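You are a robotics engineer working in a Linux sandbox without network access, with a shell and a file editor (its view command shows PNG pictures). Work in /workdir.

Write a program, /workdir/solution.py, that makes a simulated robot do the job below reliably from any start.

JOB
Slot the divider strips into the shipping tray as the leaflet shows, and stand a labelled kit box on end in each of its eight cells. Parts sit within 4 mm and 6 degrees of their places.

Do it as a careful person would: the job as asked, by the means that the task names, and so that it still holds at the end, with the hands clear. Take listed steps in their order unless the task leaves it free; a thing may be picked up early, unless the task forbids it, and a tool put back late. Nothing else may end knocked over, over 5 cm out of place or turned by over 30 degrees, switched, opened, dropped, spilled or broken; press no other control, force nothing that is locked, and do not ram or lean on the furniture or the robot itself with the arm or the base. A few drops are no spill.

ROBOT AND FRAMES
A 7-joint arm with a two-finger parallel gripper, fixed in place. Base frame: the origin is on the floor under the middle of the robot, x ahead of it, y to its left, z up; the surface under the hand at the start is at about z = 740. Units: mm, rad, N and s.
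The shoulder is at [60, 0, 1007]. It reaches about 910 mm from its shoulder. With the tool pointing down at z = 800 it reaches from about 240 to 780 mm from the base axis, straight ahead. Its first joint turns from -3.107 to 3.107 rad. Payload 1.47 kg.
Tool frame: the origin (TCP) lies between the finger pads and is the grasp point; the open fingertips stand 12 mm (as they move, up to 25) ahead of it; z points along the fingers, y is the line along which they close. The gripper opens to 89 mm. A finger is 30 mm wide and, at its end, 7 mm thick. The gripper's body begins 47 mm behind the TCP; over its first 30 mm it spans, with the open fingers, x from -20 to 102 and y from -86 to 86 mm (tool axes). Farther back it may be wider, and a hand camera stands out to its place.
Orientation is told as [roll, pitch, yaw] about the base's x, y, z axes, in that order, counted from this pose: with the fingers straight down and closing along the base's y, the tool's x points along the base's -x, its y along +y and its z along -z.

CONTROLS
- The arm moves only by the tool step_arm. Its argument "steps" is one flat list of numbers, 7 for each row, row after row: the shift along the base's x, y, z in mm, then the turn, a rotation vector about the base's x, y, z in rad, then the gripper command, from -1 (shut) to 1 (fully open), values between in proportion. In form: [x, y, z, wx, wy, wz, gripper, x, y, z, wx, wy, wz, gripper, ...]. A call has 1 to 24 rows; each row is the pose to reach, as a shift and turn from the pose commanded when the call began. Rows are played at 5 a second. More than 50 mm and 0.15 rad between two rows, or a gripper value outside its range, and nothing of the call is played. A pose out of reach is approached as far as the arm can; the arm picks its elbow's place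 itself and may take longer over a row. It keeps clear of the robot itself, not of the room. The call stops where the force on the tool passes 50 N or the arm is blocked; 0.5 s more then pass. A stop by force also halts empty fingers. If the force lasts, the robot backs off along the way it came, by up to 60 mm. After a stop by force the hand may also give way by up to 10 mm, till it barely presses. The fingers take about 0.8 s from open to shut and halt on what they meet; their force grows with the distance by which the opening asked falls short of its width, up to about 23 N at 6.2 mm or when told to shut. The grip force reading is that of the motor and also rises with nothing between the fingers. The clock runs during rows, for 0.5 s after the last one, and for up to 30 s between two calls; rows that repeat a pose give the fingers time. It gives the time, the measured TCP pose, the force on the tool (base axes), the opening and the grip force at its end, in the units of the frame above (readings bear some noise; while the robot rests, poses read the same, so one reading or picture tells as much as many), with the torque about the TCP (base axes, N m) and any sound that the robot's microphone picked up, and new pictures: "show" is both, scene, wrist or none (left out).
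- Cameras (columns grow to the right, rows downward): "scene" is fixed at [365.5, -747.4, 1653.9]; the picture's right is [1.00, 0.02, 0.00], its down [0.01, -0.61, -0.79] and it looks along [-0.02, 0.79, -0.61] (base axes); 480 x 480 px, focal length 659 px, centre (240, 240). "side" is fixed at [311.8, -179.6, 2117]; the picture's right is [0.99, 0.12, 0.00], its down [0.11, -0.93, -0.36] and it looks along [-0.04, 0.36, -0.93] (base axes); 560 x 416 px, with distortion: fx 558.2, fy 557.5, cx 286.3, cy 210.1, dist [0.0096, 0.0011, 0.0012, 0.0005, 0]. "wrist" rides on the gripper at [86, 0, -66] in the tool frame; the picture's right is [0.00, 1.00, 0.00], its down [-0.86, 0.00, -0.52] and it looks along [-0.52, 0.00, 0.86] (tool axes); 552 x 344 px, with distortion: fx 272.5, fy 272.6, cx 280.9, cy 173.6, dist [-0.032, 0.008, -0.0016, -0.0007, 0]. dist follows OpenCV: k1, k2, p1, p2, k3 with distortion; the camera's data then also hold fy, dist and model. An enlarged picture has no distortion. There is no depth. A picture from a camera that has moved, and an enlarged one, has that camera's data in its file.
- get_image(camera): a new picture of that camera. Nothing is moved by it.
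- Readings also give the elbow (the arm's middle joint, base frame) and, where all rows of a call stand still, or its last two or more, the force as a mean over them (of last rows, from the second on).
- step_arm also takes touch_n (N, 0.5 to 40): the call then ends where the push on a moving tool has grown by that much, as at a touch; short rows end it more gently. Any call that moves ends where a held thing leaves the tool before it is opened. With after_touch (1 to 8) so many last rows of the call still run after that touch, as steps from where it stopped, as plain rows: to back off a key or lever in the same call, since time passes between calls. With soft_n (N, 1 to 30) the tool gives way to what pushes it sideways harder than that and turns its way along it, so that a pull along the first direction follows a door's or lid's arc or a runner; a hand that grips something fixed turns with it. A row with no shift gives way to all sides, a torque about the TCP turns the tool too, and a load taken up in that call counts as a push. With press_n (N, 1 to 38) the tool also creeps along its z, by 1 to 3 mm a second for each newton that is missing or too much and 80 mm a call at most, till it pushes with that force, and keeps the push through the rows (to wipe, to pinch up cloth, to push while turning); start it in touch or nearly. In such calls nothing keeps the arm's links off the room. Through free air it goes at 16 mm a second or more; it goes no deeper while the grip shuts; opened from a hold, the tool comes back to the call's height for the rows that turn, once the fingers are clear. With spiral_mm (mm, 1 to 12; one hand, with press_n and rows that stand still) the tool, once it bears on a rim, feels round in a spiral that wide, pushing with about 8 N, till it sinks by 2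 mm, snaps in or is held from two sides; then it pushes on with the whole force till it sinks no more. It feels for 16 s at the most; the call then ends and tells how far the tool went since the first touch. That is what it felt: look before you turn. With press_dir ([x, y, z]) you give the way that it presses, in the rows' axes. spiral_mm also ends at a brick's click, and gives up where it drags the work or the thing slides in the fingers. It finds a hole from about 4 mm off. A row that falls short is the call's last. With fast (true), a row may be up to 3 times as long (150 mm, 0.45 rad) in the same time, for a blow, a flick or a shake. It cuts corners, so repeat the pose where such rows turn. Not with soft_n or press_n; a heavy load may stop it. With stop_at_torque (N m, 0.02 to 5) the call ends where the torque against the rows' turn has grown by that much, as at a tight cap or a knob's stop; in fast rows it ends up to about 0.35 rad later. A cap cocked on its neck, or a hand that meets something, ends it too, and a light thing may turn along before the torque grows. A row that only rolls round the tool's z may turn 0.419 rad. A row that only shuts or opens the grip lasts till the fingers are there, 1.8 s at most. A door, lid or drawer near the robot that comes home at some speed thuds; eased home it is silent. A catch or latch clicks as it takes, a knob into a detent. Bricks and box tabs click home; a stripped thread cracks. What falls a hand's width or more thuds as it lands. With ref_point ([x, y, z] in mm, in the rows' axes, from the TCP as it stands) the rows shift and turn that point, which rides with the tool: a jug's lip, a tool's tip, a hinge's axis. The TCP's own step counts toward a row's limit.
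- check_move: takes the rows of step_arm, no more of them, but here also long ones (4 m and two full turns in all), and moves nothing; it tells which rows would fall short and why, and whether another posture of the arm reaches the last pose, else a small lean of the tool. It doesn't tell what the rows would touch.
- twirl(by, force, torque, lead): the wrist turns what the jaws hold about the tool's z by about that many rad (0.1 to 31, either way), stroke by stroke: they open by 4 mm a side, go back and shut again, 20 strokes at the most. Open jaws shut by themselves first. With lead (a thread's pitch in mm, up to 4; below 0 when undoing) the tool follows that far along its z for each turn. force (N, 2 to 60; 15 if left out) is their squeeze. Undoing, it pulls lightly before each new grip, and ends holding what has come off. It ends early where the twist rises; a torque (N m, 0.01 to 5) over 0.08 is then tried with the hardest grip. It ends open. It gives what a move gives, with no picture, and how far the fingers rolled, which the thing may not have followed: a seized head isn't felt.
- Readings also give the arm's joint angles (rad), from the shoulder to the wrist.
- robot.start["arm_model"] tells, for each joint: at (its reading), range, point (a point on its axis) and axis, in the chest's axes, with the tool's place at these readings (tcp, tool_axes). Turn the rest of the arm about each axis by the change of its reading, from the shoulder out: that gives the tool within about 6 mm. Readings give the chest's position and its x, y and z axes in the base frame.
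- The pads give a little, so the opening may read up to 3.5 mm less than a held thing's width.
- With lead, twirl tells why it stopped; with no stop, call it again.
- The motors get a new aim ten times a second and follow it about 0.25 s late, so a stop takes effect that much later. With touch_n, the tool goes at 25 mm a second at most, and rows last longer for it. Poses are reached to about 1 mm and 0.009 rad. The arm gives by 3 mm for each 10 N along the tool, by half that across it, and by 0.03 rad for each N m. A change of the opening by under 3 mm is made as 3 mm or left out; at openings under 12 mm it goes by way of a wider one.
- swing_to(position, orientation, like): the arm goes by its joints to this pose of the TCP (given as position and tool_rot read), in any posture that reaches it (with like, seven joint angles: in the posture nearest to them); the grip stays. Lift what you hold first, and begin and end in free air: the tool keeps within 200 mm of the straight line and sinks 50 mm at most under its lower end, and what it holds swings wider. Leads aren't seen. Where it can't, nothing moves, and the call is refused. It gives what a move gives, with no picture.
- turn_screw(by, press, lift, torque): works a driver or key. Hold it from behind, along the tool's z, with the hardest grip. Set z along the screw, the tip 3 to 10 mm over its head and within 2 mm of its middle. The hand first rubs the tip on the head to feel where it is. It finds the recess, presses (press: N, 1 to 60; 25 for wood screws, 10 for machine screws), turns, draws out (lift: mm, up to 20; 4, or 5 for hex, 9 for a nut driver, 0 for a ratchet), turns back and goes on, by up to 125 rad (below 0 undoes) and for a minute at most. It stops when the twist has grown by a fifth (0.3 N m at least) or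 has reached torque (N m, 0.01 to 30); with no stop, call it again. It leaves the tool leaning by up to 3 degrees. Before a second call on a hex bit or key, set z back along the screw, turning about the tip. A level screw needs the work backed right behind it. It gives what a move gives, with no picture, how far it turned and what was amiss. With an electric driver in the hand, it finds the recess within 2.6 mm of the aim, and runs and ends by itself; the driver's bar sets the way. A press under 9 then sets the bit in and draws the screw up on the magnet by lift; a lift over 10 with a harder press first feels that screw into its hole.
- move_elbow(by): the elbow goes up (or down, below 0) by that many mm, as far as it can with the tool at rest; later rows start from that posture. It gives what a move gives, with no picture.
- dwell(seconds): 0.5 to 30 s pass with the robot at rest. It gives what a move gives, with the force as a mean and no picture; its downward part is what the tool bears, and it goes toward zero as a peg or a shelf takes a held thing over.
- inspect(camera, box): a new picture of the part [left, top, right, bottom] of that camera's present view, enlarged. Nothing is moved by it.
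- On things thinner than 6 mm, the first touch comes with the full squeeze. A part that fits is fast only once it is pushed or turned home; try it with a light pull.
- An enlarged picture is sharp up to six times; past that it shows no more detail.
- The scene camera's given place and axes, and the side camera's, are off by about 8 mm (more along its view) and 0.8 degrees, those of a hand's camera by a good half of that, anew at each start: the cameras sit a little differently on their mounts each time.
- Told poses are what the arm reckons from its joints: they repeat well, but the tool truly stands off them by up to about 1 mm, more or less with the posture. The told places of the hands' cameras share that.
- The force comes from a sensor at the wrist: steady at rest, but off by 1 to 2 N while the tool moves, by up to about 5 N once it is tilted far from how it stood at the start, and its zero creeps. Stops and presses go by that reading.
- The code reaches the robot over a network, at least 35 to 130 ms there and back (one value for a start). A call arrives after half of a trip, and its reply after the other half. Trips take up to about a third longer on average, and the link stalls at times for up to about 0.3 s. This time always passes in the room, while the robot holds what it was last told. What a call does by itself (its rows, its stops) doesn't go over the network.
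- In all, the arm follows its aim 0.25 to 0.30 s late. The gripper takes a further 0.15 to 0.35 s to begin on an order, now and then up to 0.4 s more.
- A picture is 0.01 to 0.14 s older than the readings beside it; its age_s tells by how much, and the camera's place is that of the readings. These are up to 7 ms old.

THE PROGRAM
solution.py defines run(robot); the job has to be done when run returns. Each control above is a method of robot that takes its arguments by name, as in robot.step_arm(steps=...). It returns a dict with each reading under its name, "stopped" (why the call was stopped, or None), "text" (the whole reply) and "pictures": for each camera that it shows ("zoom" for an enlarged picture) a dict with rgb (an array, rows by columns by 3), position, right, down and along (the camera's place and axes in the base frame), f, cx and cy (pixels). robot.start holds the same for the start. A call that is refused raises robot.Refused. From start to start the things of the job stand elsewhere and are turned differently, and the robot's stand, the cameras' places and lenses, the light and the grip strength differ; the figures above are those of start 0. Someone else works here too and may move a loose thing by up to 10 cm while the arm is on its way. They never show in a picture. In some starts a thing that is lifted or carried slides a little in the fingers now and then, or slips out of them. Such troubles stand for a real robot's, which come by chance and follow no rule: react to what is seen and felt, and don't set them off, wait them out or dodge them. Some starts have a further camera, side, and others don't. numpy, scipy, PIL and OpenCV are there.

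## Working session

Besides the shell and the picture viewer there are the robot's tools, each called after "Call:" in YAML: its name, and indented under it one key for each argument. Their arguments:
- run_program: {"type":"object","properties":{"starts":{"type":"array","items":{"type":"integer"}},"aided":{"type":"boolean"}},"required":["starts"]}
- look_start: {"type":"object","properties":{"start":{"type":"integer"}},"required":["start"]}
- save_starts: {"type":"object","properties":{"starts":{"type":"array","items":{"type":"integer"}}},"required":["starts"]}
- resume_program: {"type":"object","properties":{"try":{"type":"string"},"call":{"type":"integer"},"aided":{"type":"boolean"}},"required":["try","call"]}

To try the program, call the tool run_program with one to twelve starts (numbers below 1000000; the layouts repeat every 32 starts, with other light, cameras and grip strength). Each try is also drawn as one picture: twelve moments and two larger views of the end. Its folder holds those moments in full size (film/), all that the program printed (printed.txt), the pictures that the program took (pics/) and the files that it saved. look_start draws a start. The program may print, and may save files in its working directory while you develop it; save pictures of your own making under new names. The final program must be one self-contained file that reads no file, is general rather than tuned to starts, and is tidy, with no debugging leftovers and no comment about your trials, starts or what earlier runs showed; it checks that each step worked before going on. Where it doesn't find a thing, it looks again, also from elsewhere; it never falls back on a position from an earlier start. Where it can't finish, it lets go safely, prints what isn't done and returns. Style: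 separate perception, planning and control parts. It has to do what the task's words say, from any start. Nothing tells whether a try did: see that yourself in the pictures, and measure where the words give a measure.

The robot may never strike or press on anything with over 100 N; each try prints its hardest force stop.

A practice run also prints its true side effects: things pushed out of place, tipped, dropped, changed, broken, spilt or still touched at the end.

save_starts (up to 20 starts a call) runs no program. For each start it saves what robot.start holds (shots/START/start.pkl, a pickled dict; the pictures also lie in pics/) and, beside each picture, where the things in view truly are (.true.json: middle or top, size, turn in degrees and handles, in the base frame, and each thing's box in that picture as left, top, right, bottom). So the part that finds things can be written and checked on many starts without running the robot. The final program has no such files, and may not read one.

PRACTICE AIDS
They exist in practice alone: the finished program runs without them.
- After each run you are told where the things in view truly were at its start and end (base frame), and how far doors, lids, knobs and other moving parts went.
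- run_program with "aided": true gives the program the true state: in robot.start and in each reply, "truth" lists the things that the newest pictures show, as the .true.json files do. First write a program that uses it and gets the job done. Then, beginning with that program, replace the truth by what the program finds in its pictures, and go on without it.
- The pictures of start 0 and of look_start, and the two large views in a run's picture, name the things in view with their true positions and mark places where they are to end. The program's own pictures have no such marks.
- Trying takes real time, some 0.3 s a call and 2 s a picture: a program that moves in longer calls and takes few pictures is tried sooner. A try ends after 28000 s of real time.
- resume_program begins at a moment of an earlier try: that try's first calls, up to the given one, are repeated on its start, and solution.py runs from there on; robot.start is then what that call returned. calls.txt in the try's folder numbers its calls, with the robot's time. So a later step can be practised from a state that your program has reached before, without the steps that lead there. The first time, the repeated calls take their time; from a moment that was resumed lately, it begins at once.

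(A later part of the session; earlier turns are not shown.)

Call:
run_program:
  starts: [80,81,82,83,96,97,98,99]
  aided: true

```text
start 80: the program ran to its end; ended at 920 s after 510 calls; force stops 0; side effects: none; picture: runs/046_start80/film.png
truly, at the start (base frame, mm): shipping tray middle [472.0, 348.0, 775.0], turned -45.0 degrees; white divider strip middle [670.0, 42.0, 789.0], turned -13.0 degrees; beige divider strip middle [684.0, 101.0, 789.0], turned -13.0 degrees; beige divider strip middle [698.0, 159.0, 789.0], turned -13.0 degrees; beige divider strip middle [711.0, 217.0, 789.0], turned -13.0 degrees; labelled kit box middle [234.0, 402.0, 815.0], turned -47.0 degrees; labelled kit box middle [292.0, 448.0, 815.0], turned -39.0 degrees; labelled kit box middle [354.0, 510.0, 815.0], turned -63.0 degrees; labelled kit box middle [503.0, 587.0, 815.0], turned -28.0 degrees; labelled kit box middle [142.0, 505.0, 815.0], turned -41.0 degrees; labelled kit box middle [203.0, 565.0, 815.0], turned -55.0 degrees; labelled kit box middle [233.0, 636.0, 815.0], turned -51.0 degrees; labelled kit box middle [386.0, 689.0, 815.0], turned -33.0 degrees
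truly, at the end (base frame, mm): shipping tray middle [473.0, 349.0, 775.0], turned -45.0 degrees; white divider strip middle [473.0, 348.0, 791.0], turned 45.0 degrees; beige divider strip middle [438.0, 313.0, 791.0], turned -45.0 degrees; beige divider strip middle [473.0, 348.0, 791.0], turned -45.0 degrees; beige divider strip middle [508.0, 384.0, 791.0], turned 135.0 degrees; labelled kit box middle [419.0, 369.0, 820.0], turned -45.0 degrees; labelled kit box middle [452.0, 403.0, 820.0], turned -46.0 degrees; labelled kit box middle [489.0, 438.0, 820.0], turned -45.0 degrees; labelled kit box middle [528.0, 328.0, 820.0], turned -45.0 degrees; labelled kit box middle [564.0, 365.0, 820.0], turned -45.0 degrees; labelled kit box middle [382.0, 333.0, 820.0], turned -45.0 degrees; labelled kit box middle [804.0, 182.0, 776.0], turned -139.0 degrees; labelled kit box middle [493.0, 293.0, 820.0], turned -45.0 degrees

start 81: the program ran to its end; ended at 1488 s after 739 calls; force stops 0; side effects: none; picture: runs/046_start81/film.png
truly, at the start (base frame, mm): shipping tray middle [496.0, 284.0, 775.0], turned -45.0 degrees; white divider strip middle [595.0, -2.0, 789.0], turned -35.0 degrees; beige divider strip middle [630.0, 47.0, 789.0], turned -35.0 degrees; beige divider strip middle [664.0, 96.0, 789.0], turned -35.0 degrees; beige divider strip middle [699.0, 145.0, 789.0], turned -35.0 degrees; labelled kit box middle [273.0, 320.0, 815.0], turned -64.0 degrees; labelled kit box middle [321.0, 383.0, 815.0], turned -48.0 degrees; labelled kit box middle [373.0, 448.0, 815.0], turned -61.0 degrees; labelled kit box middle [414.0, 518.0, 815.0], turned -53.0 degrees; labelled kit box middle [174.0, 411.0, 815.0], turned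 -49.0 degrees; labelled kit box middle [224.0, 486.0, 815.0], turned -50.0 degrees; labelled kit box middle [237.0, 566.0, 815.0], turned -47.0 degrees; labelled kit box middle [406.0, 643.0, 815.0], turned -43.0 degrees
truly, at the end (base frame, mm): shipping tray middle [497.0, 285.0, 775.0], turned -45.0 degrees; white divider strip middle [498.0, 285.0, 791.0], turned 45.0 degrees; beige divider strip middle [462.0, 250.0, 791.0], turned -46.0 degrees; beige divider strip middle [497.0, 285.0, 791.0], turned -45.0 degrees; beige divider strip middle [533.0, 321.0, 791.0], turned -45.0 degrees; labelled kit box middle [259.0, 378.0, 761.0], turned -52.0 degrees; labelled kit box middle [517.0, 228.0, 820.0], turned -45.0 degrees; labelled kit box middle [513.0, 376.0, 820.0], turned -45.0 degrees; labelled kit box middle [477.0, 339.0, 820.0], turned -46.0 degrees; labelled kit box middle [589.0, 300.0, 820.0], turned -46.0 degrees; labelled kit box middle [441.0, 304.0, 820.0], turned -46.0 degrees; labelled kit box middle [408.0, 270.0, 820.0], turned -47.0 degrees; labelled kit box middle [551.0, 266.0, 820.0], turned -46.0 degrees; leaflet middle [716.0, 409.0, 873.0], turned -43.0 degrees

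start 82: the program ran to its end; ended at 905 s after 478 calls; force stops 0; side effects: sh kit4 on the floor; picture: runs/046_start82/film.png
truly, at the start (base frame, mm): shipping tray middle [381.0, 283.0, 775.0], turned -32.0 degrees; white divider strip middle [552.0, 20.0, 789.0], turned -32.0 degrees; beige divider strip middle [584.0, 71.0, 789.0], turned -32.0 degrees; beige divider strip middle [615.0, 122.0, 789.0], turned -32.0 degrees; beige divider strip middle [647.0, 173.0, 789.0], turned -32.0 degrees; labelled kit box middle [154.0, 352.0, 815.0], turned -42.0 degrees; labelled kit box middle [182.0, 424.0, 815.0], turned -32.0 degrees; labelled kit box middle [243.0, 483.0, 815.0], turned -64.0 degrees; labelled kit box middle [373.0, 572.0, 815.0], turned -57.0 degrees; labelled kit box middle [59.0, 481.0, 815.0], turned -54.0 degrees; labelled kit box middle [101.0, 535.0, 815.0], turned -48.0 degrees; labelled kit box middle [156.0, 590.0, 815.0], turned -37.0 degrees; labelled kit box middle [293.0, 683.0, 815.0], turned -72.0 degrees
truly, at the end (base frame, mm): shipping tray middle [381.0, 282.0, 775.0], turned -32.0 degrees; white divider strip middle [382.0, 282.0, 791.0], turned 58.0 degrees; beige divider strip middle [355.0, 239.0, 791.0], turned -32.0 degrees; beige divider strip middle [408.0, 324.0, 791.0], turned -32.0 degrees; beige divider strip middle [381.0, 282.0, 791.0], turned -32.0 degrees; labelled kit box middle [349.0, 331.0, 820.0], turned -30.0 degrees; labelled kit box middle [376.0, 373.0, 820.0], turned -31.0 degrees; labelled kit box middle [323.0, 291.0, 820.0], turned -32.0 degrees; labelled kit box middle [441.0, 276.0, 820.0], turned -33.0 degrees; labelled kit box middle [315.0, -159.0,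 21.0], turned 53.0 degrees; labelled kit box middle [296.0, 247.0, 820.0], turned -32.0 degrees; labelled kit box middle [467.0, 318.0, 820.0], turned -32.0 degrees; labelled kit box middle [414.0, 231.0, 820.0], turned -31.0 degrees; leaflet middle [634.0, 412.0, 873.0], turned -43.0 degrees

start 83: the program ran to its end; ended at 748 s after 444 calls; force stops 0; side effects: none; picture: runs/046_start83/film.png
truly, at the start (base frame, mm): shipping tray middle [446.0, 300.0, 775.0], turned -43.0 degrees; white divider strip middle [556.0, 61.0, 789.0], turned -66.0 degrees; beige divider strip middle [611.0, 85.0, 789.0], turned -66.0 degrees; beige divider strip middle [666.0, 109.0, 789.0], turned -66.0 degrees; beige divider strip middle [721.0, 133.0, 789.0], turned -66.0 degrees; labelled kit box middle [236.0, 378.0, 815.0], turned -49.0 degrees; labelled kit box middle [281.0, 451.0, 815.0], turned -45.0 degrees; labelled kit box middle [324.0, 502.0, 815.0], turned -45.0 degrees; labelled kit box middle [475.0, 554.0, 815.0], turned -23.0 degrees; labelled kit box middle [116.0, 458.0, 815.0], turned -45.0 degrees; labelled kit box middle [157.0, 558.0, 815.0], turned -49.0 degrees; labelled kit box middle [227.0, 582.0, 815.0], turned -49.0 degrees; labelled kit box middle [350.0, 646.0, 815.0], turned -50.0 degrees; strip holder middle [639.0, 97.0, 751.0], turned -66.0 degrees
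truly, at the end (base frame, mm): shipping tray middle [449.0, 299.0, 775.0], turned -44.0 degrees; white divider strip middle [449.0, 298.0, 791.0], turned 46.0 degrees; beige divider strip middle [449.0, 299.0, 791.0], turned -44.0 degrees; beige divider strip middle [483.0, 334.0, 791.0], turned -44.0 degrees; beige divider strip middle [414.0, 263.0, 791.0], turned -44.0 degrees; labelled kit box middle [393.0, 319.0, 820.0], turned -43.0 degrees; labelled kit box middle [464.0, 390.0, 820.0], turned -44.0 degrees; labelled kit box middle [426.0, 354.0, 820.0], turned -44.0 degrees; labelled kit box middle [504.0, 280.0, 820.0], turned -44.0 degrees; labelled kit box middle [468.0, 244.0, 820.0], turned -44.0 degrees; labelled kit box middle [539.0, 316.0, 820.0], turned -44.0 degrees; labelled kit box middle [358.0, 282.0, 820.0], turned -45.0 degrees; labelled kit box middle [435.0, 208.0, 820.0], turned -44.0 degrees; leaflet middle [737.0, 359.0, 873.0], turned -46.0 degrees

start 96: the program ran to its end; ended at 1245 s after 666 calls; force stops 0; side effects: none; picture: runs/046_start96/film.png
truly, at the start (base frame, mm): shipping tray middle [355.0, 355.0, 775.0], turned -45.0 degrees; white divider strip middle [497.0, 24.0, 789.0], turned -26.0 degrees; beige divider strip middle [523.0, 78.0, 789.0], turned -26.0 degrees; beige divider strip middle [549.0, 132.0, 789.0], turned -26.0 degrees; beige divider strip middle [575.0, 186.0, 789.0], turned -26.0 degrees; labelled kit box middle [132.0, 364.0, 815.0], turned -38.0 degrees; labelled kit box middle [184.0, 471.0, 815.0], turned -47.0 degrees; labelled kit box middle [233.0, 534.0, 815.0], turned -44.0 degrees; labelled kit box middle [325.0, 629.0, 815.0], turned -72.0 degrees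; labelled kit box middle [13.0, 532.0, 815.0], turned -51.0 degrees; labelled kit box middle [53.0, 587.0, 815.0], turned -47.0 degrees; labelled kit box middle [125.0, 631.0, 815.0], turned -59.0 degrees; labelled kit box middle [210.0, 713.0, 815.0], turned -64.0 degrees; leaflet middle [637.0, 411.0, 873.0], turned -44.0 degrees; strip holder middle [536.0, 105.0, 751.0], turned -26.0 degrees
truly, at the end (base frame, mm): shipping tray middle [354.0, 354.0, 775.0], turned -45.0 degrees; white divider strip middle [354.0, 354.0, 791.0], turned 45.0 degrees; beige divider strip middle [319.0, 319.0, 791.0], turned 135.0 degrees; beige divider strip middle [354.0, 354.0, 791.0], turned 135.0 degrees; beige divider strip middle [390.0, 389.0, 791.0], turned 135.0 degrees; labelled kit box middle [445.0, 370.0, 820.0], turned -45.0 degrees; labelled kit box middle [335.0, 409.0, 820.0], turned -44.0 degrees; labelled kit box middle [369.0, 442.0, 820.0], turned -45.0 degrees; labelled kit box middle [263.0, 338.0, 820.0], turned -45.0 degrees; labelled kit box middle [337.0, 265.0, 820.0], turned -45.0 degrees; labelled kit box middle [409.0, 334.0, 820.0], turned -45.0 degrees; labelled kit box middle [300.0, 374.0, 820.0], turned -45.0 degrees; labelled kit box middle [372.0, 299.0, 820.0], turned -45.0 degrees; leaflet middle [666.0, 394.0, 873.0], turned -46.0 degrees

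start 97: the program ran to its end; ended at 1110 s after 571 calls; force stops 0; side effects: none; picture: runs/046_start97/film.png
truly, at the start (base frame, mm): shipping tray middle [438.0, 432.0, 775.0], turned -43.0 degrees; white divider strip middle [562.0, 180.0, 789.0], turned -53.0 degrees; beige divider strip middle [610.0, 216.0, 789.0], turned -53.0 degrees; beige divider strip middle [658.0, 252.0, 789.0], turned -53.0 degrees; beige divider strip middle [706.0, 288.0, 789.0], turned -53.0 degrees; labelled kit box middle [190.0, 453.0, 815.0], turned -32.0 degrees; labelled kit box middle [237.0, 540.0, 815.0], turned -37.0 degrees; labelled kit box middle [290.0, 606.0, 815.0], turned -35.0 degrees; labelled kit box middle [390.0, 672.0, 815.0], turned -47.0 degrees; labelled kit box middle [74.0, 579.0, 815.0], turned 43.0 degrees; labelled kit box middle [119.0, 665.0, 815.0], turned -47.0 degrees; labelled kit box middle [188.0, 685.0, 815.0], turned -50.0 degrees; labelled kit box middle [246.0, 739.0, 815.0], turned -66.0 degrees
truly, at the end (base frame, mm): shipping tray middle [439.0, 433.0, 775.0], turned -43.0 degrees; white divider strip middle [439.0, 433.0, 791.0], turned 47.0 degrees; beige divider strip middle [439.0, 432.0, 791.0], turned 137.0 degrees; beige divider strip middle [473.0, 469.0, 791.0], turned 138.0 degrees; beige divider strip middle [405.0, 396.0, 791.0], turned -43.0 degrees; labelled kit box middle [418.0, 485.0, 820.0], turned -43.0 degrees; labelled kit box middle [450.0, 524.0, 820.0], turned -43.0 degrees; labelled kit box middle [286.0, 591.0, 761.0], turned -46.0 degrees; labelled kit box middle [391.0, 747.0, 761.0], turned -27.0 degrees; labelled kit box middle [530.0, 452.0, 820.0], turned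 -43.0 degrees; labelled kit box middle [348.0, 414.0, 820.0], turned -44.0 degrees; labelled kit box middle [382.0, 450.0, 820.0], turned -42.0 degrees; labelled kit box middle [494.0, 415.0, 820.0], turned -42.0 degrees

start 98: the program ran to its end; ended at 1753 s after 928 calls; force stops 0; side effects: none; picture: runs/046_start98/film.png
truly, at the start (base frame, mm): shipping tray middle [390.0, 395.0, 775.0], turned -43.0 degrees; white divider strip middle [525.0, 53.0, 789.0], turned -34.0 degrees; beige divider strip middle [558.0, 103.0, 789.0], turned -34.0 degrees; beige divider strip middle [591.0, 153.0, 789.0], turned -34.0 degrees; beige divider strip middle [624.0, 203.0, 789.0], turned -34.0 degrees; labelled kit box middle [151.0, 404.0, 815.0], turned -62.0 degrees; labelled kit box middle [190.0, 477.0, 815.0], turned -55.0 degrees; labelled kit box middle [244.0, 540.0, 815.0], turned -23.0 degrees; labelled kit box middle [328.0, 627.0, 815.0], turned -17.0 degrees; labelled kit box middle [42.0, 538.0, 815.0], turned -26.0 degrees; labelled kit box middle [101.0, 611.0, 815.0], turned -54.0 degrees; labelled kit box middle [160.0, 654.0, 815.0], turned -46.0 degrees; labelled kit box middle [267.0, 763.0, 815.0], turned -23.0 degrees
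truly, at the end (base frame, mm): shipping tray middle [390.0, 395.0, 775.0], turned -43.0 degrees; white divider strip middle [390.0, 394.0, 791.0], turned 47.0 degrees; beige divider strip middle [356.0, 358.0, 791.0], turned 137.0 degrees; beige divider strip middle [391.0, 395.0, 791.0], turned 137.0 degrees; beige divider strip middle [425.0, 431.0, 791.0], turned 137.0 degrees; labelled kit box middle [482.0, 412.0, 820.0], turned -43.0 degrees; labelled kit box middle [369.0, 451.0, 820.0], turned -43.0 degrees; labelled kit box middle [402.0, 487.0, 820.0], turned -43.0 degrees; labelled kit box middle [333.0, 411.0, 820.0], turned -43.0 degrees; labelled kit box middle [447.0, 376.0, 820.0], turned -43.0 degrees; labelled kit box middle [278.0, 639.0, 761.0], turned -8.0 degrees; labelled kit box middle [300.0, 377.0, 820.0], turned -44.0 degrees; labelled kit box middle [412.0, 339.0, 820.0], turned -43.0 degrees

start 99: the program ran to its end; ended at 1241 s after 706 calls; force stops 0; side effects: none; picture: runs/046_start99/film.png
truly, at the start (base frame, mm): shipping tray middle [482.0, 255.0, 775.0], turned -29.0 degrees; white divider strip middle [624.0, 14.0, 789.0], turned -51.0 degrees; beige divider strip middle [671.0, 52.0, 789.0], turned -51.0 degrees; beige divider strip middle [718.0, 89.0, 789.0], turned -51.0 degrees; beige divider strip middle [764.0, 127.0, 789.0], turned -51.0 degrees; labelled kit box middle [255.0, 332.0, 815.0], turned -35.0 degrees; labelled kit box middle [295.0, 399.0, 815.0], turned -45.0 degrees; labelled kit box middle [360.0, 440.0, 815.0], turned -47.0 degrees; labelled kit box middle [444.0, 516.0, 815.0], turned -34.0 degrees; labelled kit box middle [126.0, 463.0, 815.0], turned -32.0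 degrees; labelled kit box middle [229.0, 502.0, 815.0], turned -45.0 degrees; labelled kit box middle [284.0, 553.0, 815.0], turned -43.0 degrees; labelled kit box middle [398.0, 677.0, 815.0], turned -62.0 degrees
truly, at the end (base frame, mm): shipping tray middle [485.0, 254.0, 775.0], turned -30.0 degrees; white divider strip middle [485.0, 254.0, 791.0], turned 60.0 degrees; beige divider strip middle [460.0, 211.0, 791.0], turned -30.0 degrees; beige divider strip middle [510.0, 298.0, 791.0], turned -30.0 degrees; beige divider strip middle [485.0, 254.0, 791.0], turned 150.0 degrees; labelled kit box middle [452.0, 302.0, 820.0], turned -30.0 degrees; labelled kit box middle [476.0, 345.0, 820.0], turned -30.0 degrees; labelled kit box middle [427.0, 258.0, 820.0], turned -30.0 degrees; labelled kit box middle [492.0, 163.0, 820.0], turned -31.0 degrees; labelled kit box middle [543.0, 251.0, 820.0], turned -29.0 degrees; labelled kit box middle [402.0, 217.0, 820.0], turned -30.0 degrees; labelled kit box middle [568.0, 292.0, 820.0], turned -31.0 degrees; labelled kit box middle [518.0, 208.0, 820.0], turned -29.0 degrees; leaflet middle [774.0, 331.0, 873.0], turned -44.0 degrees
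```

```bash
cd /workdir && cat > dev/brief2.sh <<'EOF'
#!/bin/bash
cd /workdir; for a in "$@"; do for d in runs/$a*; do echo "== ${d#runs/}"; grep -nE "^--- |^rest|Looking again|DROP|FILLED|DONE|CRASH|heard|Error|Not done" $d/printed.txt | grep -vE "Take .* tilt 0 cost" | sed -E 's/\] \[.*heard/] heard/' | cut -c1-140; done; done
EOF
chmod +x dev/brief2.sh; dev/brief2.sh 046
```

```text
== 046_start80
1:DROP plan 8 9.3
283:DROP at call 260 [ 47.99  75.17 177.42]
284:Looking again: the held thing left the tool (emulated).
398:rest [354.24 536.1  740.  ] tilt 0 lean 7 
452:rest [337.78 589.65 740.  ] tilt 0 lean 11 
495:Looking again: no kit box is there to be taken.
535:Looking again: no kit box is there to be taken.
538:NOT DONE
== 046_start81
1:DROP plan 5 5.8
221:  #199 t338 [363.1, 439.1, 1059.5] heard: thud
223:DROP at call 200 [-203.82   12.87  177.49]
224:Looking again: the held thing left the tool (emulated).
436:Looking again: the kit box or a part near it isn't where it was.
531:--- place 10 Slide [283.47 372.04 761.17] tilt 90 
569:--- place 10 Roll [309.09 449.51 761.53] tilt 90 
580:Looking again: the arm fell short of its goal.
610:--- place 10 Take [255.61 518.09 788.8 ] tilt 90 cost 43 open 64.0 depth None lean 15 
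618:rest [255.58 517.36 740.  ] tilt 0 lean 75 
631:Looking again: the kit box or a part near it isn't where it was.
695:--- place 11 Slide [192.45 250.64 762.21] tilt 90 
730:--- place 11 Slide [223.23 363.62 761.85] tilt 90 
766:Looking again: no kit box is there to be taken.
794:Looking again: no kit box is there to be taken.
797:NOT DONE
== 046_start82
1:DROP plan 7 7.8
256:  #233 t381 [296.0, 245.9, 1057.2] heard: thud, thud
258:DROP at call 234 [-53.3  -74.98 175.97]
259:Looking again: the held thing left the tool (emulated).
454:Looking again: no kit box is there to be taken.
509:Looking again: no kit box is there to be taken.
512:NOT DONE
== 046_start83
1:DROP plan 4 8.7
192:  #170 t288 [457.9, 392.1, 998.7] heard: thud
194:DROP at call 171 [-53.65  74.7  117.44]
195:Looking again: the held thing left the tool (emulated).
473:DONE
== 046_start96
1:DROP plan 10 8.2
376:  #349 t574 [303.4, 424.0, 1058.9] heard: thud, thud
378:DROP at call 350 [-86.58  12.86 177.49]
379:Looking again: the held thing left the tool (emulated).
441:--- place 11 Slide [117.42 624.44 761.43] tilt 90 
477:--- place 11 Slide [ 65.06 565.03 761.29] tilt 90 
514:--- place 11 Roll [101.5  574.13 760.77] tilt 90 
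555:--- place 11 Slide [145.3  575.22 760.87] tilt 90 
592:--- place 11 Roll [116.6  604.09 760.88] tilt 90 
605:Looking again: the arm fell short of its goal.
633:--- place 11 Take [200.23 602.37 789.25] tilt 90 cost 46 open 64.0 depth None lean 15 
640:rest [250.41 603.01 740.  ] tilt 0 lean 75 
681:DONE
== 046_start97
1:DROP plan 4 6.1
194:  #173 t298 [366.6, 564.4, 999.1] heard: thud
196:DROP at call 174 [-142.06   47.61  117.45]
197:Looking again: the held thing left the tool (emulated).
432:rest [145.48 638.37 740.  ] tilt 0 lean 20 
475:--- place 10 Slide [357.9  662.34 782.29] tilt 72 
513:--- place 10 Slide [344.15 647.14 761.  ] tilt 91 
551:--- place 10 Slide [468.94 748.94 761.15] tilt 90 
589:Looking again: no kit box is there to be taken.
614:Looking again: no kit box is there to be taken.
617:NOT DONE
== 046_start98
1:DROP plan 8 6.1
347:  #323 t531 [248.3, 546.9, 1059.3] heard: thud
349:DROP at call 324 [-207.97   14.95  177.71]
350:Looking again: the held thing left the tool (emulated).
450:rest [119.94 617.39 740.  ] tilt 0 lean 13 
491:--- place 11 Slide [323.72 617.42 760.67] tilt 90 
527:--- place 11 Slide [263.67 567.43 761.17] tilt 90 
563:--- place 11 Roll [290.32 594.79 761.18] tilt 90 
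606:--- place 11 Slide [256.27 603.2  761.28] tilt 90 
642:--- place 11 Roll [296.15 601.28 760.95] tilt 90 
686:--- place 11 Slide [251.53 604.73 761.05] tilt 90 
722:--- place 11 Roll [290.92 603.9  760.82] tilt 90 
765:--- place 11 Slide [247.73 603.9  761.28] tilt 90 
801:--- place 11 Slide [286.11 606.65 760.79] tilt 90 
837:--- place 11 Roll [318.45 623.26 760.82] tilt 90 
853:Looking again: the arm stopped in row 3: the arm was blocked (arm near the robot's body); the commanded pose is now the measured one.
856:Looking again: the arm stopped in row 2: the arm was blocked (arm near the robot's body); the commanded pose is now the measured one.
859:Looking again: the arm stopped in row 2: the arm was blocked (arm near the robot's body); the commanded pose is now the measured one.
862:Looking again: the arm stopped in row 6: the arm was blocked (arm near the robot's body); the commanded pose is now the measured one.
887:--- place 11 Roll [297.3  631.37 760.96] tilt 90 
903:Looking again: the arm stopped in row 8: the arm was blocked (arm near the robot's body); the commanded pose is now the measured one.
907:NOT DONE
== 046_start99
1:DROP plan 9 6.4
366:  #340 t562 [318.6, 373.6, 1058.9] heard: thud
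368:DROP at call 341 [-202.74   22.12  177.12]
369:Looking again: the held thing left the tool (emulated).
475:rest [348.19 577.67 740.  ] tilt 0 lean 24 
541:--- place 11 Slide [215.27 263.73 758.76] tilt 112 
576:--- place 11 Slide [279.76 317.08 761.42] tilt 90 
612:--- place 11 Roll [267.58 355.26 761.53] tilt 90 
623:Looking again: the arm stopped in row 4: the held thing left the tool; the commanded pose is now the measured one.
651:--- place 11 Take [214.42 423.21 789.3 ] tilt 90 cost 45 open 64.0 depth None lean 0 
658:rest [287.62 434.01 789.  ] tilt 90 lean 0 
666:--- place 11 Take [215.02 422.46 789.  ] tilt 90 cost 34 open 64.0 depth None lean 30 
673:rest [214.06 420.96 740.  ] tilt 0 lean 61 
719:DONE
```

```bash
cd /workdir && sed -n 563,582p runs/046_start98/printed.txt | cut -c1-190; echo; sed -n 837,906p runs/046_start98/printed.txt | cut -c1-170 | grep -v "^at place"; echo; sed -n 592,606p runs/046_start96/printed.txt | cut -c1-190
```

```text
--- place 11 Roll [290.32 594.79 761.18] tilt 90 
  #542 t980 [305.8, 593.3, 891.1] [-0.276, -0.002, -1.667] [-0.2, -0.4, 0.1] 88.8 
  #543 t982 [306.0, 593.4, 831.5] [-0.281, 0.002, -1.667] [0.1, 0.4, 0.4] 88.8 
confirm kit b s0.84 n307 d0.2 [-0.2 -0.0 -0.1 -0.0 0.1 -0.0]
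  #545 t984 [305.3, 593.0, 786.0] [-0.281, 0.002, -1.667] [-0.2, 0.2, 0.7] 88.8 
  #546 t985 [296.9, 594.3, 786.0] [-0.278, -0.007, -1.658] [0.1, 0.0, 0.7] 88.8 
  #547 t987 [297.6, 595.8, 779.7] [-0.293, 0.002, -1.656] [-1.0, -3.8, 12.6] 89.3 
  #548 t992 [260.4, 600.7, 803.5] [0.311, 0.002, -1.667] [2.8, -1.6, 15.3] 89.9 
  #549 t994 [238.7, 602.6, 809.1] [0.513, 0.004, -1.656] [0.2, -0.3, 3.3] 89.6 row 9: the arm was blocked (arm near the robot's 
  #551 t995 [239.2, 603.1, 810.2] [0.527, 0.004, -1.66] [0.5, 0.0, 3.7] 89.6 row 3: the arm was blocked (arm near the robot's 
  #553 t996 [235.7, 603.5, 809.0] [0.557, 0.0, -1.66] [-0.4, 0.3, 0.4] 89.3 row 3: the arm was blocked (arm near the robot's 
  #555 t997 [235.9, 604.3, 808.6] [0.562, -0.002, -1.66] [-0.9, 0.2, 0.0] 88.8 row 2: the arm was blocked (arm near the robot's 
  #557 t998 [232.2, 605.1, 803.2] [0.596, -0.003, -1.66] [-0.4, 0.7, 0.2] 88.8 row 3: the arm was blocked (arm near the robot's 
  #559 t999 [232.4, 604.8, 802.9] [0.596, -0.003, -1.66] [-0.3, 0.5, 0.6] 88.8 row 1: the arm was blocked (arm near the robot's 
  #561 t1002 [207.6, 607.6, 815.0] [0.596, -0.003, -1.66] [-0.1, 0.5, 0.4] 88.8 
  #562 t1004 [179.4, 609.7, 856.9] [0.596, -0.003, -1.66] [-0.4, 0.5, 0.5] 88.8 
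  #563 t1005 [179.6, 609.6, 856.7] [0.596, -0.003, -1.66] [-0.3, 0.5, 0.5] 88.8 
  #564 t1008 [145.9, 613.1, 905.9] [0.596, -0.003, -1.66] [-0.2, 0.3, 0.4] 88.8 
  #565 t1011 [146.1, 613.2, 1110.0] [0.596, -0.003, -1.66] [-0.4, 0.4, 0.5] 88.8 
  #566 t1013 [349.2, 344.6, 1110.3] [0.002, 0.0, -0.698] [-0.4, 0.1, 0.6] 88.8 

--- place 11 Roll [318.45 623.26 760.82] tilt 90 
  #848 t1628 [333.9, 621.4, 911.5] [-0.276, 0.003, -1.724] [-0.3, -0.8, 0.5] 88.8 
  #849 t1630 [333.9, 620.3, 831.1] [-0.285, -0.002, -1.724] [-0.6, -0.6, 1.0] 88.8 
confirm kit b s0.81 n296 d0.2 [-0.0 -0.0 -0.0 -0.0 0.1 -0.0]
  #851 t1633 [333.8, 621.2, 786.6] [-0.277, 0.002, -1.716] [-0.3, -0.7, 0.8] 88.8 
  #852 t1634 [325.6, 622.5, 786.9] [-0.278, 0.002, -1.724] [0.1, -0.7, 1.0] 88.8 
  #853 t1636 [325.0, 623.3, 779.8] [-0.288, 0.007, -1.721] [-1.2, -3.4, 11.6] 89.3 
  #854 t1640 [287.1, 631.4, 804.3] [0.316, 0.009, -1.724] [1.9, 0.0, 13.8] 89.6 
  #855 t1644 [254.2, 634.7, 809.9] [0.738, 0.004, -1.723] [-0.5, -0.9, 2.8] 88.8 row 16: the arm was blocked (hand on something ou
  #857 t1645 [254.7, 634.7, 810.3] [0.744, 0.006, -1.723] [0.3, -0.8, 3.0] 88.8 row 2: the arm was blocked (hand on something out
  #859 t1646 [251.6, 635.3, 810.5] [0.785, 0.005, -1.716] [-0.3, -1.0, 2.7] 88.8 row 3: the arm was blocked (hand on something out
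  #861 t1647 [251.3, 635.3, 810.5] [0.785, 0.005, -1.716] [-1.1, -0.4, 2.2] 88.8 row 2: the arm was blocked (hand on something out
  #863 t1648 [252.1, 635.0, 811.2] [0.785, 0.004, -1.717] [-0.1, -1.1, 3.0] 88.8 row 2: the arm was blocked (hand on something out
  #865 t1649 [250.7, 635.4, 811.0] [0.785, 0.003, -1.716] [-1.1, -0.1, 2.0] 88.8 row 2: the arm was blocked (hand on something out
  #867 t1651 [226.8, 638.7, 822.8] [0.785, 0.005, -1.716] [-1.0, 0.0, 0.9] 88.8 
  #868 t1652 [226.2, 639.8, 824.1] [0.785, 0.003, -1.716] [-0.8, 0.0, 0.8] 88.8 row 3: the arm was blocked (arm near the robot's 
Looking again: the arm stopped in row 3: the arm was blocked (arm near the robot's body); the commanded pose is now the measured one.
  #869 t1653 [226.1, 639.8, 824.2] [0.785, 0.005, -1.716] [-0.8, -0.1, 0.8] 88.8 
  #870 t1654 [226.2, 639.5, 824.1] [0.785, 0.003, -1.716] [-0.9, -0.3, 0.6] 88.8 row 2: the arm was blocked (arm near the robot's 
Looking again: the arm stopped in row 2: the arm was blocked (arm near the robot's body); the commanded pose is now the measured one.
  #871 t1655 [226.0, 639.7, 824.4] [0.785, 0.005, -1.716] [-0.7, -0.3, 0.6] 88.8 
  #872 t1656 [226.1, 639.4, 824.3] [0.785, 0.003, -1.716] [-0.9, 0.0, 0.8] 88.8 row 2: the arm was blocked (arm near the robot's 
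Looking again: the arm stopped in row 2: the arm was blocked (arm near the robot's body); the commanded pose is now the measured one.
  #873 t1657 [226.0, 639.6, 824.6] [0.785, 0.005, -1.716] [-0.7, -0.2, 0.7] 88.8 
  #874 t1658 [209.9, 642.0, 842.1] [0.785, 0.005, -1.716] [-1.1, 0.4, 1.2] 88.8 row 6: the arm was blocked (arm near the robot's 
Looking again: the arm stopped in row 6: the arm was blocked (arm near the robot's body); the commanded pose is now the measured one.
  #875 t1659 [210.1, 641.7, 841.8] [0.785, 0.003, -1.716] [-0.7, -0.3, 0.8] 88.8 
  #876 t1662 [167.7, 648.0, 884.5] [0.785, 0.005, -1.716] [-0.8, -0.3, 0.7] 88.8 
  #877 t1664 [167.4, 644.5, 1109.6] [0.792, 0.102, -1.721] [-0.8, -0.2, 0.4] 88.8 
  #878 t1667 [349.9, 344.2, 1110.0] [-0.001, 0.002, -0.702] [-0.4, -0.6, 0.8] 88.8 
  #879 t1670 [277.4, 602.2, 1024.9] [-0.002, 0.0, 0.483] [-0.4, -0.7, 0.8] 88.8 
  #881 t1674 [367.7, 590.8, 1021.6] [0.065, 0.496, -0.363] [-0.3, -0.5, 0.7] 88.8 
  #883 t1675 [367.9, 590.7, 1028.0] [0.072, 0.501, -0.358] [-0.3, -0.6, 1.1] 88.8 
  #884 t1679 [325.9, 642.4, 1028.8] [0.002, 0.117, -1.965] [-0.6, -0.6, 1.0] 88.8 
  #886 t1683 [395.0, 583.2, 1011.2] [-0.045, -0.204, 2.756] [-0.6, -0.5, 1.0] 88.8 
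  #888 t1685 [393.1, 581.0, 1059.3] [-0.115, -0.19, 2.77] [-0.6, -0.2, 0.6] 88.8 
  #889 t1689 [190.7, 600.1, 1058.3] [-0.227, 0.042, -1.705] [-0.3, -1.0, 0.8] 88.8 
  #890 t1693 [8.6, 558.1, 1059.5] [0.0, 0.302, 0.124] [-0.4, -1.1, 1.0] 88.8 
  #892 t1695 [181.7, 546.8, 1058.8] [0.0, 0.298, -0.188] [-0.7, -0.8, 1.0] 88.8 
  #894 t1698 [342.8, 483.4, 1058.7] [0.0, 0.298, -0.505] [-1.0, -0.8, 1.1] 88.8 
  #896 t1700 [477.1, 373.3, 1059.6] [0.002, 0.3, -0.811] [-0.9, -0.5, 0.8] 88.8 
  #898 t1702 [572.2, 227.1, 1059.0] [0.0, 0.3, -1.124] [-0.5, -0.5, 1.1] 88.8 
  #900 t1705 [617.1, 60.2, 1058.6] [0.0, 0.3, -1.43] [-0.5, -0.6, 0.7] 88.8 
  #902 t1707 [608.1, -113.8, 1058.8] [-0.004, 0.3, -1.752] [-1.1, -0.4, 1.1] 88.8 
find tray tray s0.73 n781 d0.1 [0.0 -0.0 0.0 0.0 0.0 -0.0]
fixture leafl s0.89 n248 d0.2 [574.3 407.7 740.0 0.0 0.0 -44.4] | leafl s0.54 n133 d0.3 [8.3 785.0 740.0 -0.0 -0.0 -134.8]
fixture strip s0.97 n594 d0.1 [574.0 126.8 740.0 0.0 0.0 -33.5] | strip s0.97 n594 d0.1 [574.0 126.8 740.0 0.0 0.0 146.5]
add True kit b s0.77 n1715 d0.2 [286.6 557.1 760.9 -89.8 6.5 -6.5]
stock [('kit b', 297.0, 631.0, 90), ('leafl', 625.0, 460.0, 0), ('strip', 574.0, 127.0, 0)] 
--- place 11 Roll [297.3  631.37 760.96] tilt 90 
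  #905 t1725 [312.6, 629.2, 891.3] [-0.278, 0.0, -1.715] [-0.7, -0.9, 0.5] 88.8 
  #906 t1726 [312.9, 629.0, 831.5] [-0.278, 0.0, -1.715] [-0.6, -0.7, 1.1] 88.8 
confirm kit b s0.86 n313 d0.2 [-0.0 -0.0 -0.0 0.0 0.0 -0.0]
  #908 t1729 [312.7, 629.0, 786.7] [-0.278, 0.0, -1.715] [-0.3, -0.9, 1.1] 88.8 
  #909 t1730 [303.3, 630.2, 785.4] [-0.278, 0.0, -1.715] [-0.5, -1.4, 0.5] 88.8 
  #910 t1732 [303.7, 632.1, 779.6] [-0.293, 0.012, -1.71] [-0.4, -2.2, 11.3] 89.3 
  #911 t1736 [265.3, 639.5, 804.1] [0.311, 0.01, -1.712] [1.2, -2.1, 13.7] 89.6 
  #912 t1740 [230.9, 642.5, 809.6] [0.763, 0.005, -1.705] [-0.3, -0.9, 2.3] 88.8 row 17: the arm was blocked (hand on something ou
  #914 t1741 [231.3, 642.3, 810.0] [0.763, 0.005, -1.703] [-0.2, -0.4, 2.7] 88.8 row 2: the arm was blocked (hand on something out
  #916 t1742 [231.8, 642.3, 810.4] [0.77, 0.004, -1.705] [0.2, -0.9, 3.2] 88.8 row 2: the arm was blocked (hand on something out
  #918 t1743 [231.5, 642.3, 810.6] [0.77, 0.003, -1.704] [-0.9, -0.9, 3.2] 88.8 row 2: the arm was blocked (hand on something out
  #920 t1744 [231.7, 642.3, 811.3] [0.77, 0.003, -1.704] [-0.6, -0.4, 2.5] 88.8 row 2: the arm was blocked (hand on something out
  #922 t1745 [231.8, 642.3, 811.7] [0.771, 0.002, -1.704] [-0.9, -0.2, 3.2] 88.8 row 2: the arm was blocked (hand on something out
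  #924 t1748 [206.7, 645.9, 823.4] [0.77, 0.004, -1.703] [-0.7, -0.1, 0.9] 88.8 
  #925 t1750 [182.2, 649.1, 849.6] [0.77, 0.001, -1.705] [-1.0, -0.6, 1.1] 88.8 row 8: the arm was blocked (arm near the robot's 
Looking again: the arm stopped in row 8: the arm was blocked (arm near the robot's body); the commanded pose is now the measured one.
  #926 t1750 [182.0, 649.2, 849.8] [0.77, 0.002, -1.703] [-0.8, -0.5, 1.0] 88.8 
  #927 t1752 [181.2, 648.7, 850.4] [0.77, 0.002, -1.705] [-1.0, -0.5, 1.2] 88.8 row 3: the arm was blocked (arm near the robot's 
  #928 t1752 [181.7, 649.7, 858.3] [0.771, 0.007, -1.703] [-0.7, -0.1, 2.3] 88.8 row 3: the arm was blocked (arm near the robot's 

--- place 11 Roll [116.6  604.09 760.88] tilt 90 
  #575 t1074 [517.8, 361.7, 965.6] [0.154, 0.159, -1.653] [0.4, -0.1, -0.1] 88.7 
  #576 t1078 [101.5, 604.7, 876.9] [0.274, 0.002, -1.59] [0.4, 0.0, -0.1] 88.7 
  #577 t1079 [101.0, 604.1, 831.4] [0.284, -0.002, -1.59] [0.4, -0.4, 0.3] 88.7 
confirm kit b s0.77 n279 d0.2 [0.1 0.0 -0.1 0.0 -0.1 0.0]
  #579 t1082 [100.8, 604.1, 785.4] [0.279, -0.002, -1.59] [-0.6, -0.1, 0.4] 88.7 
  #580 t1083 [110.0, 604.2, 786.8] [0.276, -0.002, -1.59] [-0.1, -0.1, 0.1] 88.7 
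  #581 t1084 [111.0, 606.6, 779.3] [0.293, 0.008, -1.593] [-0.3, -3.5, 12.0] 89.2 
  #582 t1089 [150.5, 607.7, 804.2] [-0.305, 0.008, -1.59] [-1.3, 0.1, 14.3] 89.6 
  #583 t1094 [193.8, 603.5, 808.3] [-0.904, -0.002, -1.597] [1.2, 1.9, 11.6] 89.2 
  #584 t1095 [207.4, 603.1, 804.4] [-1.105, 0.0, -1.595] [2.7, 1.4, 11.1] 89.2 
  #586 t1098 [230.2, 600.9, 810.5] [-1.101, -0.005, -1.598] [1.4, -0.8, 1.9] 88.7 
  #587 t1099 [231.7, 599.5, 811.2] [-1.103, -0.006, -1.597] [1.3, -0.8, 2.2] 88.7  out of reach, approached as far as the arm can: row 2 (row 2: the arm is stretched; short by 7.0 mm and 0.0
Looking again: the arm fell short of its goal.
  #588 t1100 [231.8, 599.4, 811.3] [-1.101, -0.006, -1.597] [1.4, -0.9, 2.3] 88.7 
```

View /workdir/runs/046_start98/film.png

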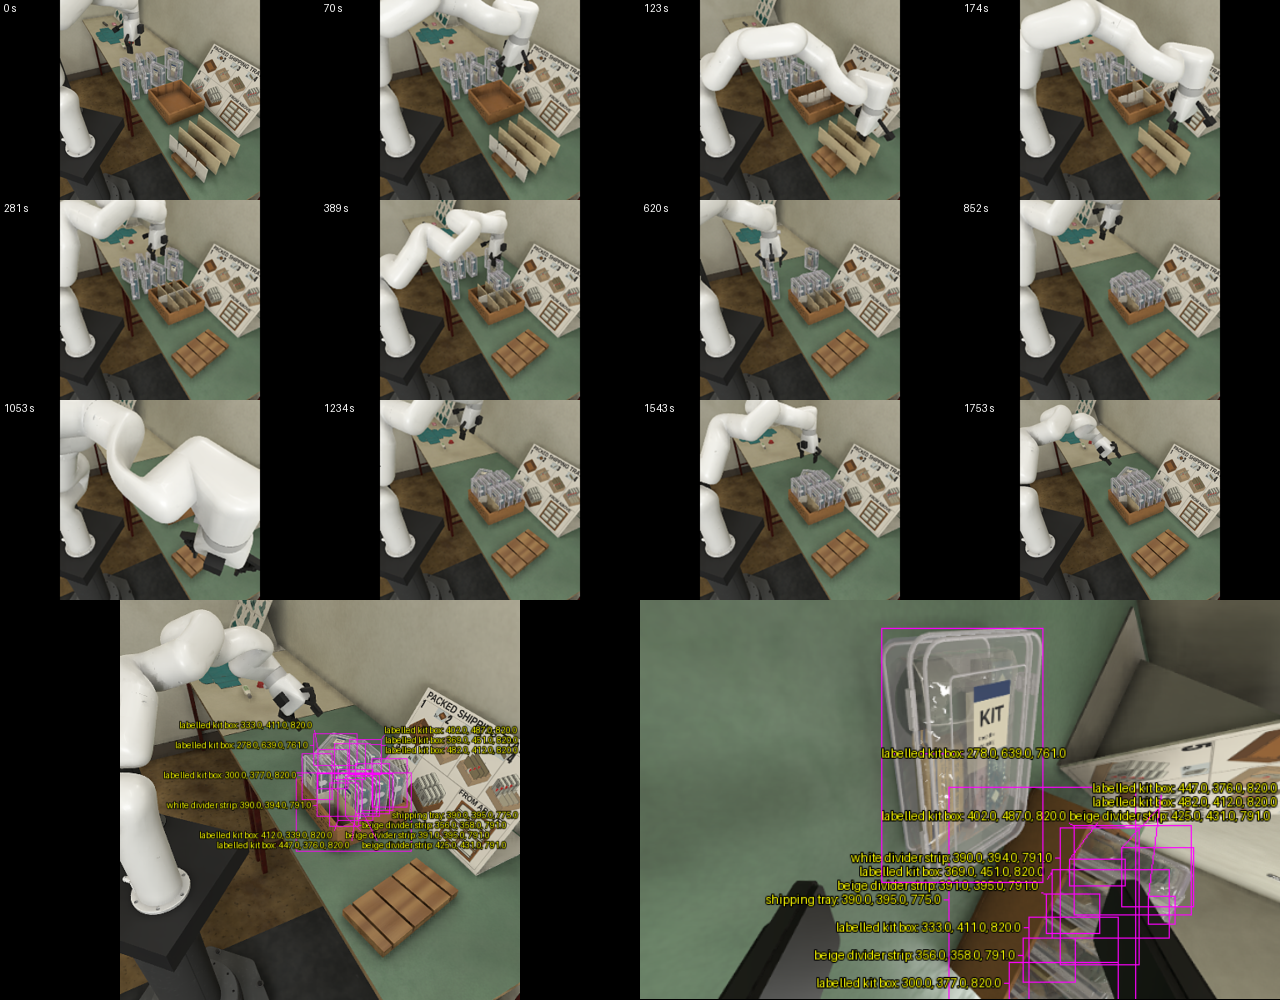

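```bash
cd /workdir && cat > dev/j.py <<'EOF'
import pickle,sys,numpy as np
log=pickle.load(open(f'/workdir/runs/{sys.argv[1]}/log.pkl','rb'))
for k in range(int(sys.argv[2]),int(sys.argv[3])+1):
    n,kw,r=log[k]
    if n!='inspect' and 'position' in r:
        print(k,n,r['position'],np.round(np.degrees(r['joint angles'])).astype(int).tolist(),r['elbow'],(r['stopped'] or '')[:110])
EOF
python3 dev/j.py 046_start98 546 566; python3 dev/j.py 046_start98 853 857; python3 dev/j.py 046_start96 581 588; grep -n "Roll" -A22 runs/046_start96/printed.txt | head -22 | cut -c1-170
```

```text
546 step_arm [296.9, 594.3, 786.0] [72, 51, -13, 72, 27, 67, -35] [152.0, 244.0, 1151.1] 
547 step_arm [297.6, 595.8, 779.7] [71, 52, -12, 71, 28, 67, -35] [155.9, 244.9, 1146.0] 
548 step_arm [260.4, 600.7, 803.5] [100, 45, -30, 89, 4, 48, -9] [45.2, 240.1, 1183.1] 
549 step_arm [238.7, 602.6, 809.1] [109, 46, -35, 91, -6, 48, 3] [9.0, 237.9, 1178.0] stopped in row 9: the arm was blocked (arm near the robot's body); the commanded pose is now the measured one
551 step_arm [239.2, 603.1, 810.2] [109, 47, -36, 90, -7, 48, 3] [7.9, 239.1, 1177.0] stopped in row 3: the arm was blocked (arm near the robot's body); the commanded pose is now the measured one
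553 step_arm [235.7, 603.5, 809.0] [109, 47, -34, 90, -10, 49, 6] [7.1, 239.0, 1175.9] stopped in row 3: the arm was blocked (arm near the robot's body); the commanded pose is now the measured one
555 step_arm [235.9, 604.3, 808.6] [109, 47, -34, 90, -10, 49, 6] [7.2, 240.0, 1175.0] stopped in row 2: the arm was blocked (arm near the robot's body); the commanded pose is now the measured one
557 step_arm [232.2, 605.1, 803.2] [110, 48, -34, 89, -12, 49, 9] [2.1, 241.9, 1170.1] stopped in row 3: the arm was blocked (arm near the robot's body); the commanded pose is now the measured one
559 step_arm [232.4, 604.8, 802.9] [110, 48, -34, 89, -12, 49, 9] [2.1, 241.9, 1170.1] stopped in row 1: the arm was blocked (arm near the robot's body); the commanded pose is now the measured one
561 step_arm [207.6, 607.6, 815.0] [110, 46, -31, 89, -16, 53, 12] [1.9, 237.0, 1177.9] 
562 step_arm [179.4, 609.7, 856.9] [110, 41, -28, 87, -19, 59, 14] [3.8, 223.1, 1196.0] 
563 step_arm [179.6, 609.6, 856.7] [110, 41, -28, 87, -19, 59, 14] [3.8, 223.1, 1196.0] 
564 step_arm [145.9, 613.1, 905.9] [113, 39, -27, 82, -19, 67, 14] [-2.1, 212.1, 1207.1] 
565 step_arm [146.1, 613.2, 1110.0] [108, 39, -25, 48, -19, 97, 0] [15.0, 217.0, 1206.1] 
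566 swing_to [349.2, 344.6, 1110.3] [48, -5, 2, 99, 0, 86, -90] [76.3, 21.0, 1304.1] 
853 step_arm [325.0, 623.3, 779.8] [69, 61, -13, 55, 29, 72, -31] [174.0, 256.9, 1104.0] 
854 step_arm [287.1, 631.4, 804.3] [96, 53, -31, 75, 7, 55, -9] [60.9, 262.1, 1147.0] 
855 step_arm [254.2, 634.7, 809.9] [111, 60, -41, 75, -9, 57, 10] [-7.1, 267.1, 1119.9] stopped in row 16: the arm was blocked (hand on something outside); the commanded pose is now the measured one
857 step_arm [254.7, 634.7, 810.3] [111, 60, -41, 75, -9, 58, 10] [-7.1, 267.1, 1119.9] stopped in row 2: the arm was blocked (hand on something outside); the commanded pose is now the measured one
581 step_arm [111.0, 606.6, 779.3] [94, 40, -5, 93, -18, 48, 14] [46.9, 229.0, 1197.2] 
582 step_arm [150.5, 607.7, 804.2] [65, 42, 14, 87, 10, 56, -19] [144.7, 217.7, 1191.1] 
583 step_arm [193.8, 603.5, 808.3] [49, 63, 24, 61, 25, 84, -32] [231.0, 225.9, 1097.1] 
584 step_arm [207.4, 603.1, 804.4] [47, 76, 27, 43, 28, 96, -31] [241.9, 234.1, 1030.1] 
586 step_arm [230.2, 600.9, 810.5] [48, 85, 34, 26, 21, 104, -27] [235.0, 239.9, 987.9] 
587 step_arm [231.7, 599.5, 811.2] [49, 86, 34, 23, 20, 105, -26] [233.0, 241.0, 982.9] 
588 step_arm [231.8, 599.4, 811.3] [49, 86, 34, 23, 20, 105, -26] [233.0, 241.0, 982.9] 
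514:--- place 11 Roll [101.5  574.13 760.77] tilt 90 
515-  #491 t882 [505.0, 351.9, 967.5] [0.152, 0.162, -1.651] [0.6, -0.2, -0.2] 88.7 
516-  #492 t886 [86.3, 574.7, 876.2] [0.278, -0.003, -1.585] [0.1, -0.3, -0.3] 88.7 
517-  #493 t888 [86.3, 574.0, 830.8] [0.286, -0.003, -1.576] [0.2, -0.4, -0.3] 88.7 
518-confirm kit b s0.75 n272 d0.2 [-0.0 -0.0 -0.3 0.0 -0.1 0.0]
519-  #495 t890 [86.1, 573.9, 786.5] [0.277, -0.003, -1.576] [0.2, -0.4, -0.2] 88.7 
520-  #496 t891 [94.6, 573.9, 786.6] [0.279, 0.005, -1.585] [-0.3, -0.4, -0.7] 88.7 
521-  #497 t893 [95.1, 576.6, 779.1] [0.296, 0.01, -1.59] [-0.3, -4.9, 13.1] 89.2 
522-  #498 t897 [134.8, 577.3, 787.8] [-0.308, 0.012, -1.585] [-2.0, 0.2, 9.9] 85.7 
523-  #499 t902 [180.7, 575.5, 792.7] [-0.896, -0.002, -1.591] [3.4, -1.2, 12.8] 85.2 
524-  #500 t903 [181.9, 574.0, 787.7] [-0.978, -0.011, -1.587] [1.1, -0.9, 3.4] 88.7 row 5: the arm was blocked (forearm on something 
525-  #502 t905 [188.2, 584.7, 799.3] [-1.039, 0.037, -1.583] [1.6, -0.8, 1.9] 88.7 row 4: the arm was blocked (forearm on something 
526-  #504 t907 [211.8, 585.9, 812.6] [-1.039, 0.038, -1.582] [1.3, -0.8, 1.4] 88.7 
527-  #505 t910 [255.6, 584.3, 837.2] [-1.039, 0.038, -1.582] [1.2, -0.8, 1.4] 88.7 
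528-  #506 t910 [255.5, 584.3, 837.2] [-1.039, 0.038, -1.582] [1.2, -0.8, 1.4] 88.7 
529-  #507 t913 [305.7, 578.3, 869.9] [-0.979, 0.207, -1.572] [1.3, -0.6, 1.4] 88.7 
530-  #508 t916 [303.7, 572.2, 1110.7] [-0.869, 0.49, -1.539] [1.6, -0.8, 0.9] 88.7 
531-  #509 t918 [348.3, 345.1, 1110.4] [0.0, 0.002, -0.691] [0.8, -0.1, 0.2] 88.7 
532-  #510 t921 [68.6, 541.1, 1023.8] [0.0, -0.002, 0.796] [0.3, -0.3, 0.2] 88.7 
533-  #512 t924 [158.5, 569.8, 1021.7] [0.002, 0.503, -0.071] [0.9, -0.4, 1.3] 88.7 
534-  #514 t926 [158.4, 569.5, 1024.5] [0.002, 0.503, -0.071] [0.7, -0.7, 1.3] 88.7 
535-  #515 t930 [105.3, 620.8, 1024.5] [-0.005, -0.002, -1.643] [0.5, -0.5, 0.2] 88.7 
```

```bash
cd /workdir && python3 - <<'EOF'
import pickle,numpy as np
s=pickle.load(open('runs/046_start98/first.pkl','rb'))
import pprint; pprint.pprint(s['arm_model'],width=200)
EOF
ls runs/046_start98/film; cat dev/off.py | head -80
```

```text
{'at': [1.39801, -0.03334, 0.00122, 1.93609, -0.00035, 1.24006, -1.74166],
 'axis': [[0.0, 0.0, 1.0], [-0.9851, 0.172, 0.0], [-0.0057, -0.0329, 0.9994], [-0.9853, 0.1708, 0.0], [0.1614, 0.9316, -0.3258], [-0.9853, 0.1707, -0.0003], [0.0001, -0.0011, -1.0]],
 'point': [[60.0, 0.0, 0.0], [60.0, 0.0, 0.0], [58.3, -9.6, 292.8], [67.3, 42.1, 294.6], [126.9, 386.0, 256.3], [126.9, 386.0, 256.3], [139.9, 460.8, 159.2]],
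 'range': [[-3.05433, 3.05433], [-2.02458, 2.05949], [-3.05433, 3.05433], [-0.05236, 3.15905], [-3.05433, 3.05433], [-1.65806, 3.10669], [-3.05433, 3.05433]],
 'slides': [False, False, False, False, False, False, False],
 'tcp': [139.9, 460.6, 9.4],
 'tool_axes': [[-1.0, 0.0007, -0.0001], [0.0007, 1.0, -0.0011], [0.0001, -0.0011, -1.0]]}
00_0s.png
01_70s.png
02_123s.png
03_174s.png
04_281s.png
05_389s.png
06_620s.png
07_852s.png
08_1053s.png
09_1234s.png
10_1543s.png
11_1753s.png
exec(open('/workdir/dev/util.py').read())
import types, time
_h=open('/workdir/dev/harness.py').read(); exec(_h[:_h.index('class _Rec')])
class Run:
    def __init__(s,d):
        s.d=d='/workdir/runs/'+d; s.log=pickle.load(open(d+'/log.pkl','rb'))
        files=sorted(glob.glob(d+'/pics/*zoom.png'),key=lambda f:int(os.path.basename(f).split('_')[0]))
        s.shots=[k for k,(n,kw,r) in enumerate(s.log) if n=='inspect' and not r.get('earlier')]
        s.files=dict(zip(s.shots[::-1],files[::-1]))
    def state(s,k):
        return next(r['state'] for n,kw,r in s.log[k:] if r.get('state'))
    def packer(s,k):
        p=types.SimpleNamespace(cameras=types.SimpleNamespace(),arm=types.SimpleNamespace()); _restore(p,s.state(k)); return p
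    def reading(s,k): return [r for n,kw,r in s.log[:k+1] if n!='inspect' and 'position' in r][-1]
    def view(s,k):
        st=s.state(len(s.log)-1); n,kw,r=s.log[k]; last=s.reading(k); tool=tool_of(last)
        pic=dict(r['pictures']['zoom'],rgb=np.array(Image.open(s.files[k]).convert('RGB')))
        if kw['camera']=='wrist': v=View(pic,st['mount'],[b.grown(.5).at(tool) for b in finger_blocks(last['opening']+2)])
        else:
            v=View(pic,np.eye(4),[b.at(tool) for b in finger_blocks(last['opening'])+body_blocks(last['opening'])]+arm_blocks(tool,last['elbow']))
            v.mount=inverse(v.told)@st['offset']@v.told
        v.call,v.truth,v.cam=k,r.get('truth',[]),kw['camera']; return v
    def views(s,a,b=10**6): return [s.view(k) for k in s.shots if a<=k<=b]
def show(ims,cols=2,out='/workdir/viz/a.png',scale=1):
    h=max(i.shape[0] for i in ims); w=max(i.shape[1] for i in ims); rows=-(-len(ims)//cols)
    M=np.zeros((rows*h,cols*w,3),np.uint8)
    for k,i in enumerate(ims): M[k//cols*h:k//cols*h+i.shape[0],k%cols*w:k%cols*w+i.shape[1]]=i
    Image.fromarray(cv2.resize(M,None,fx=scale,fy=scale,interpolation=cv2.INTER_AREA)).save(out)
```

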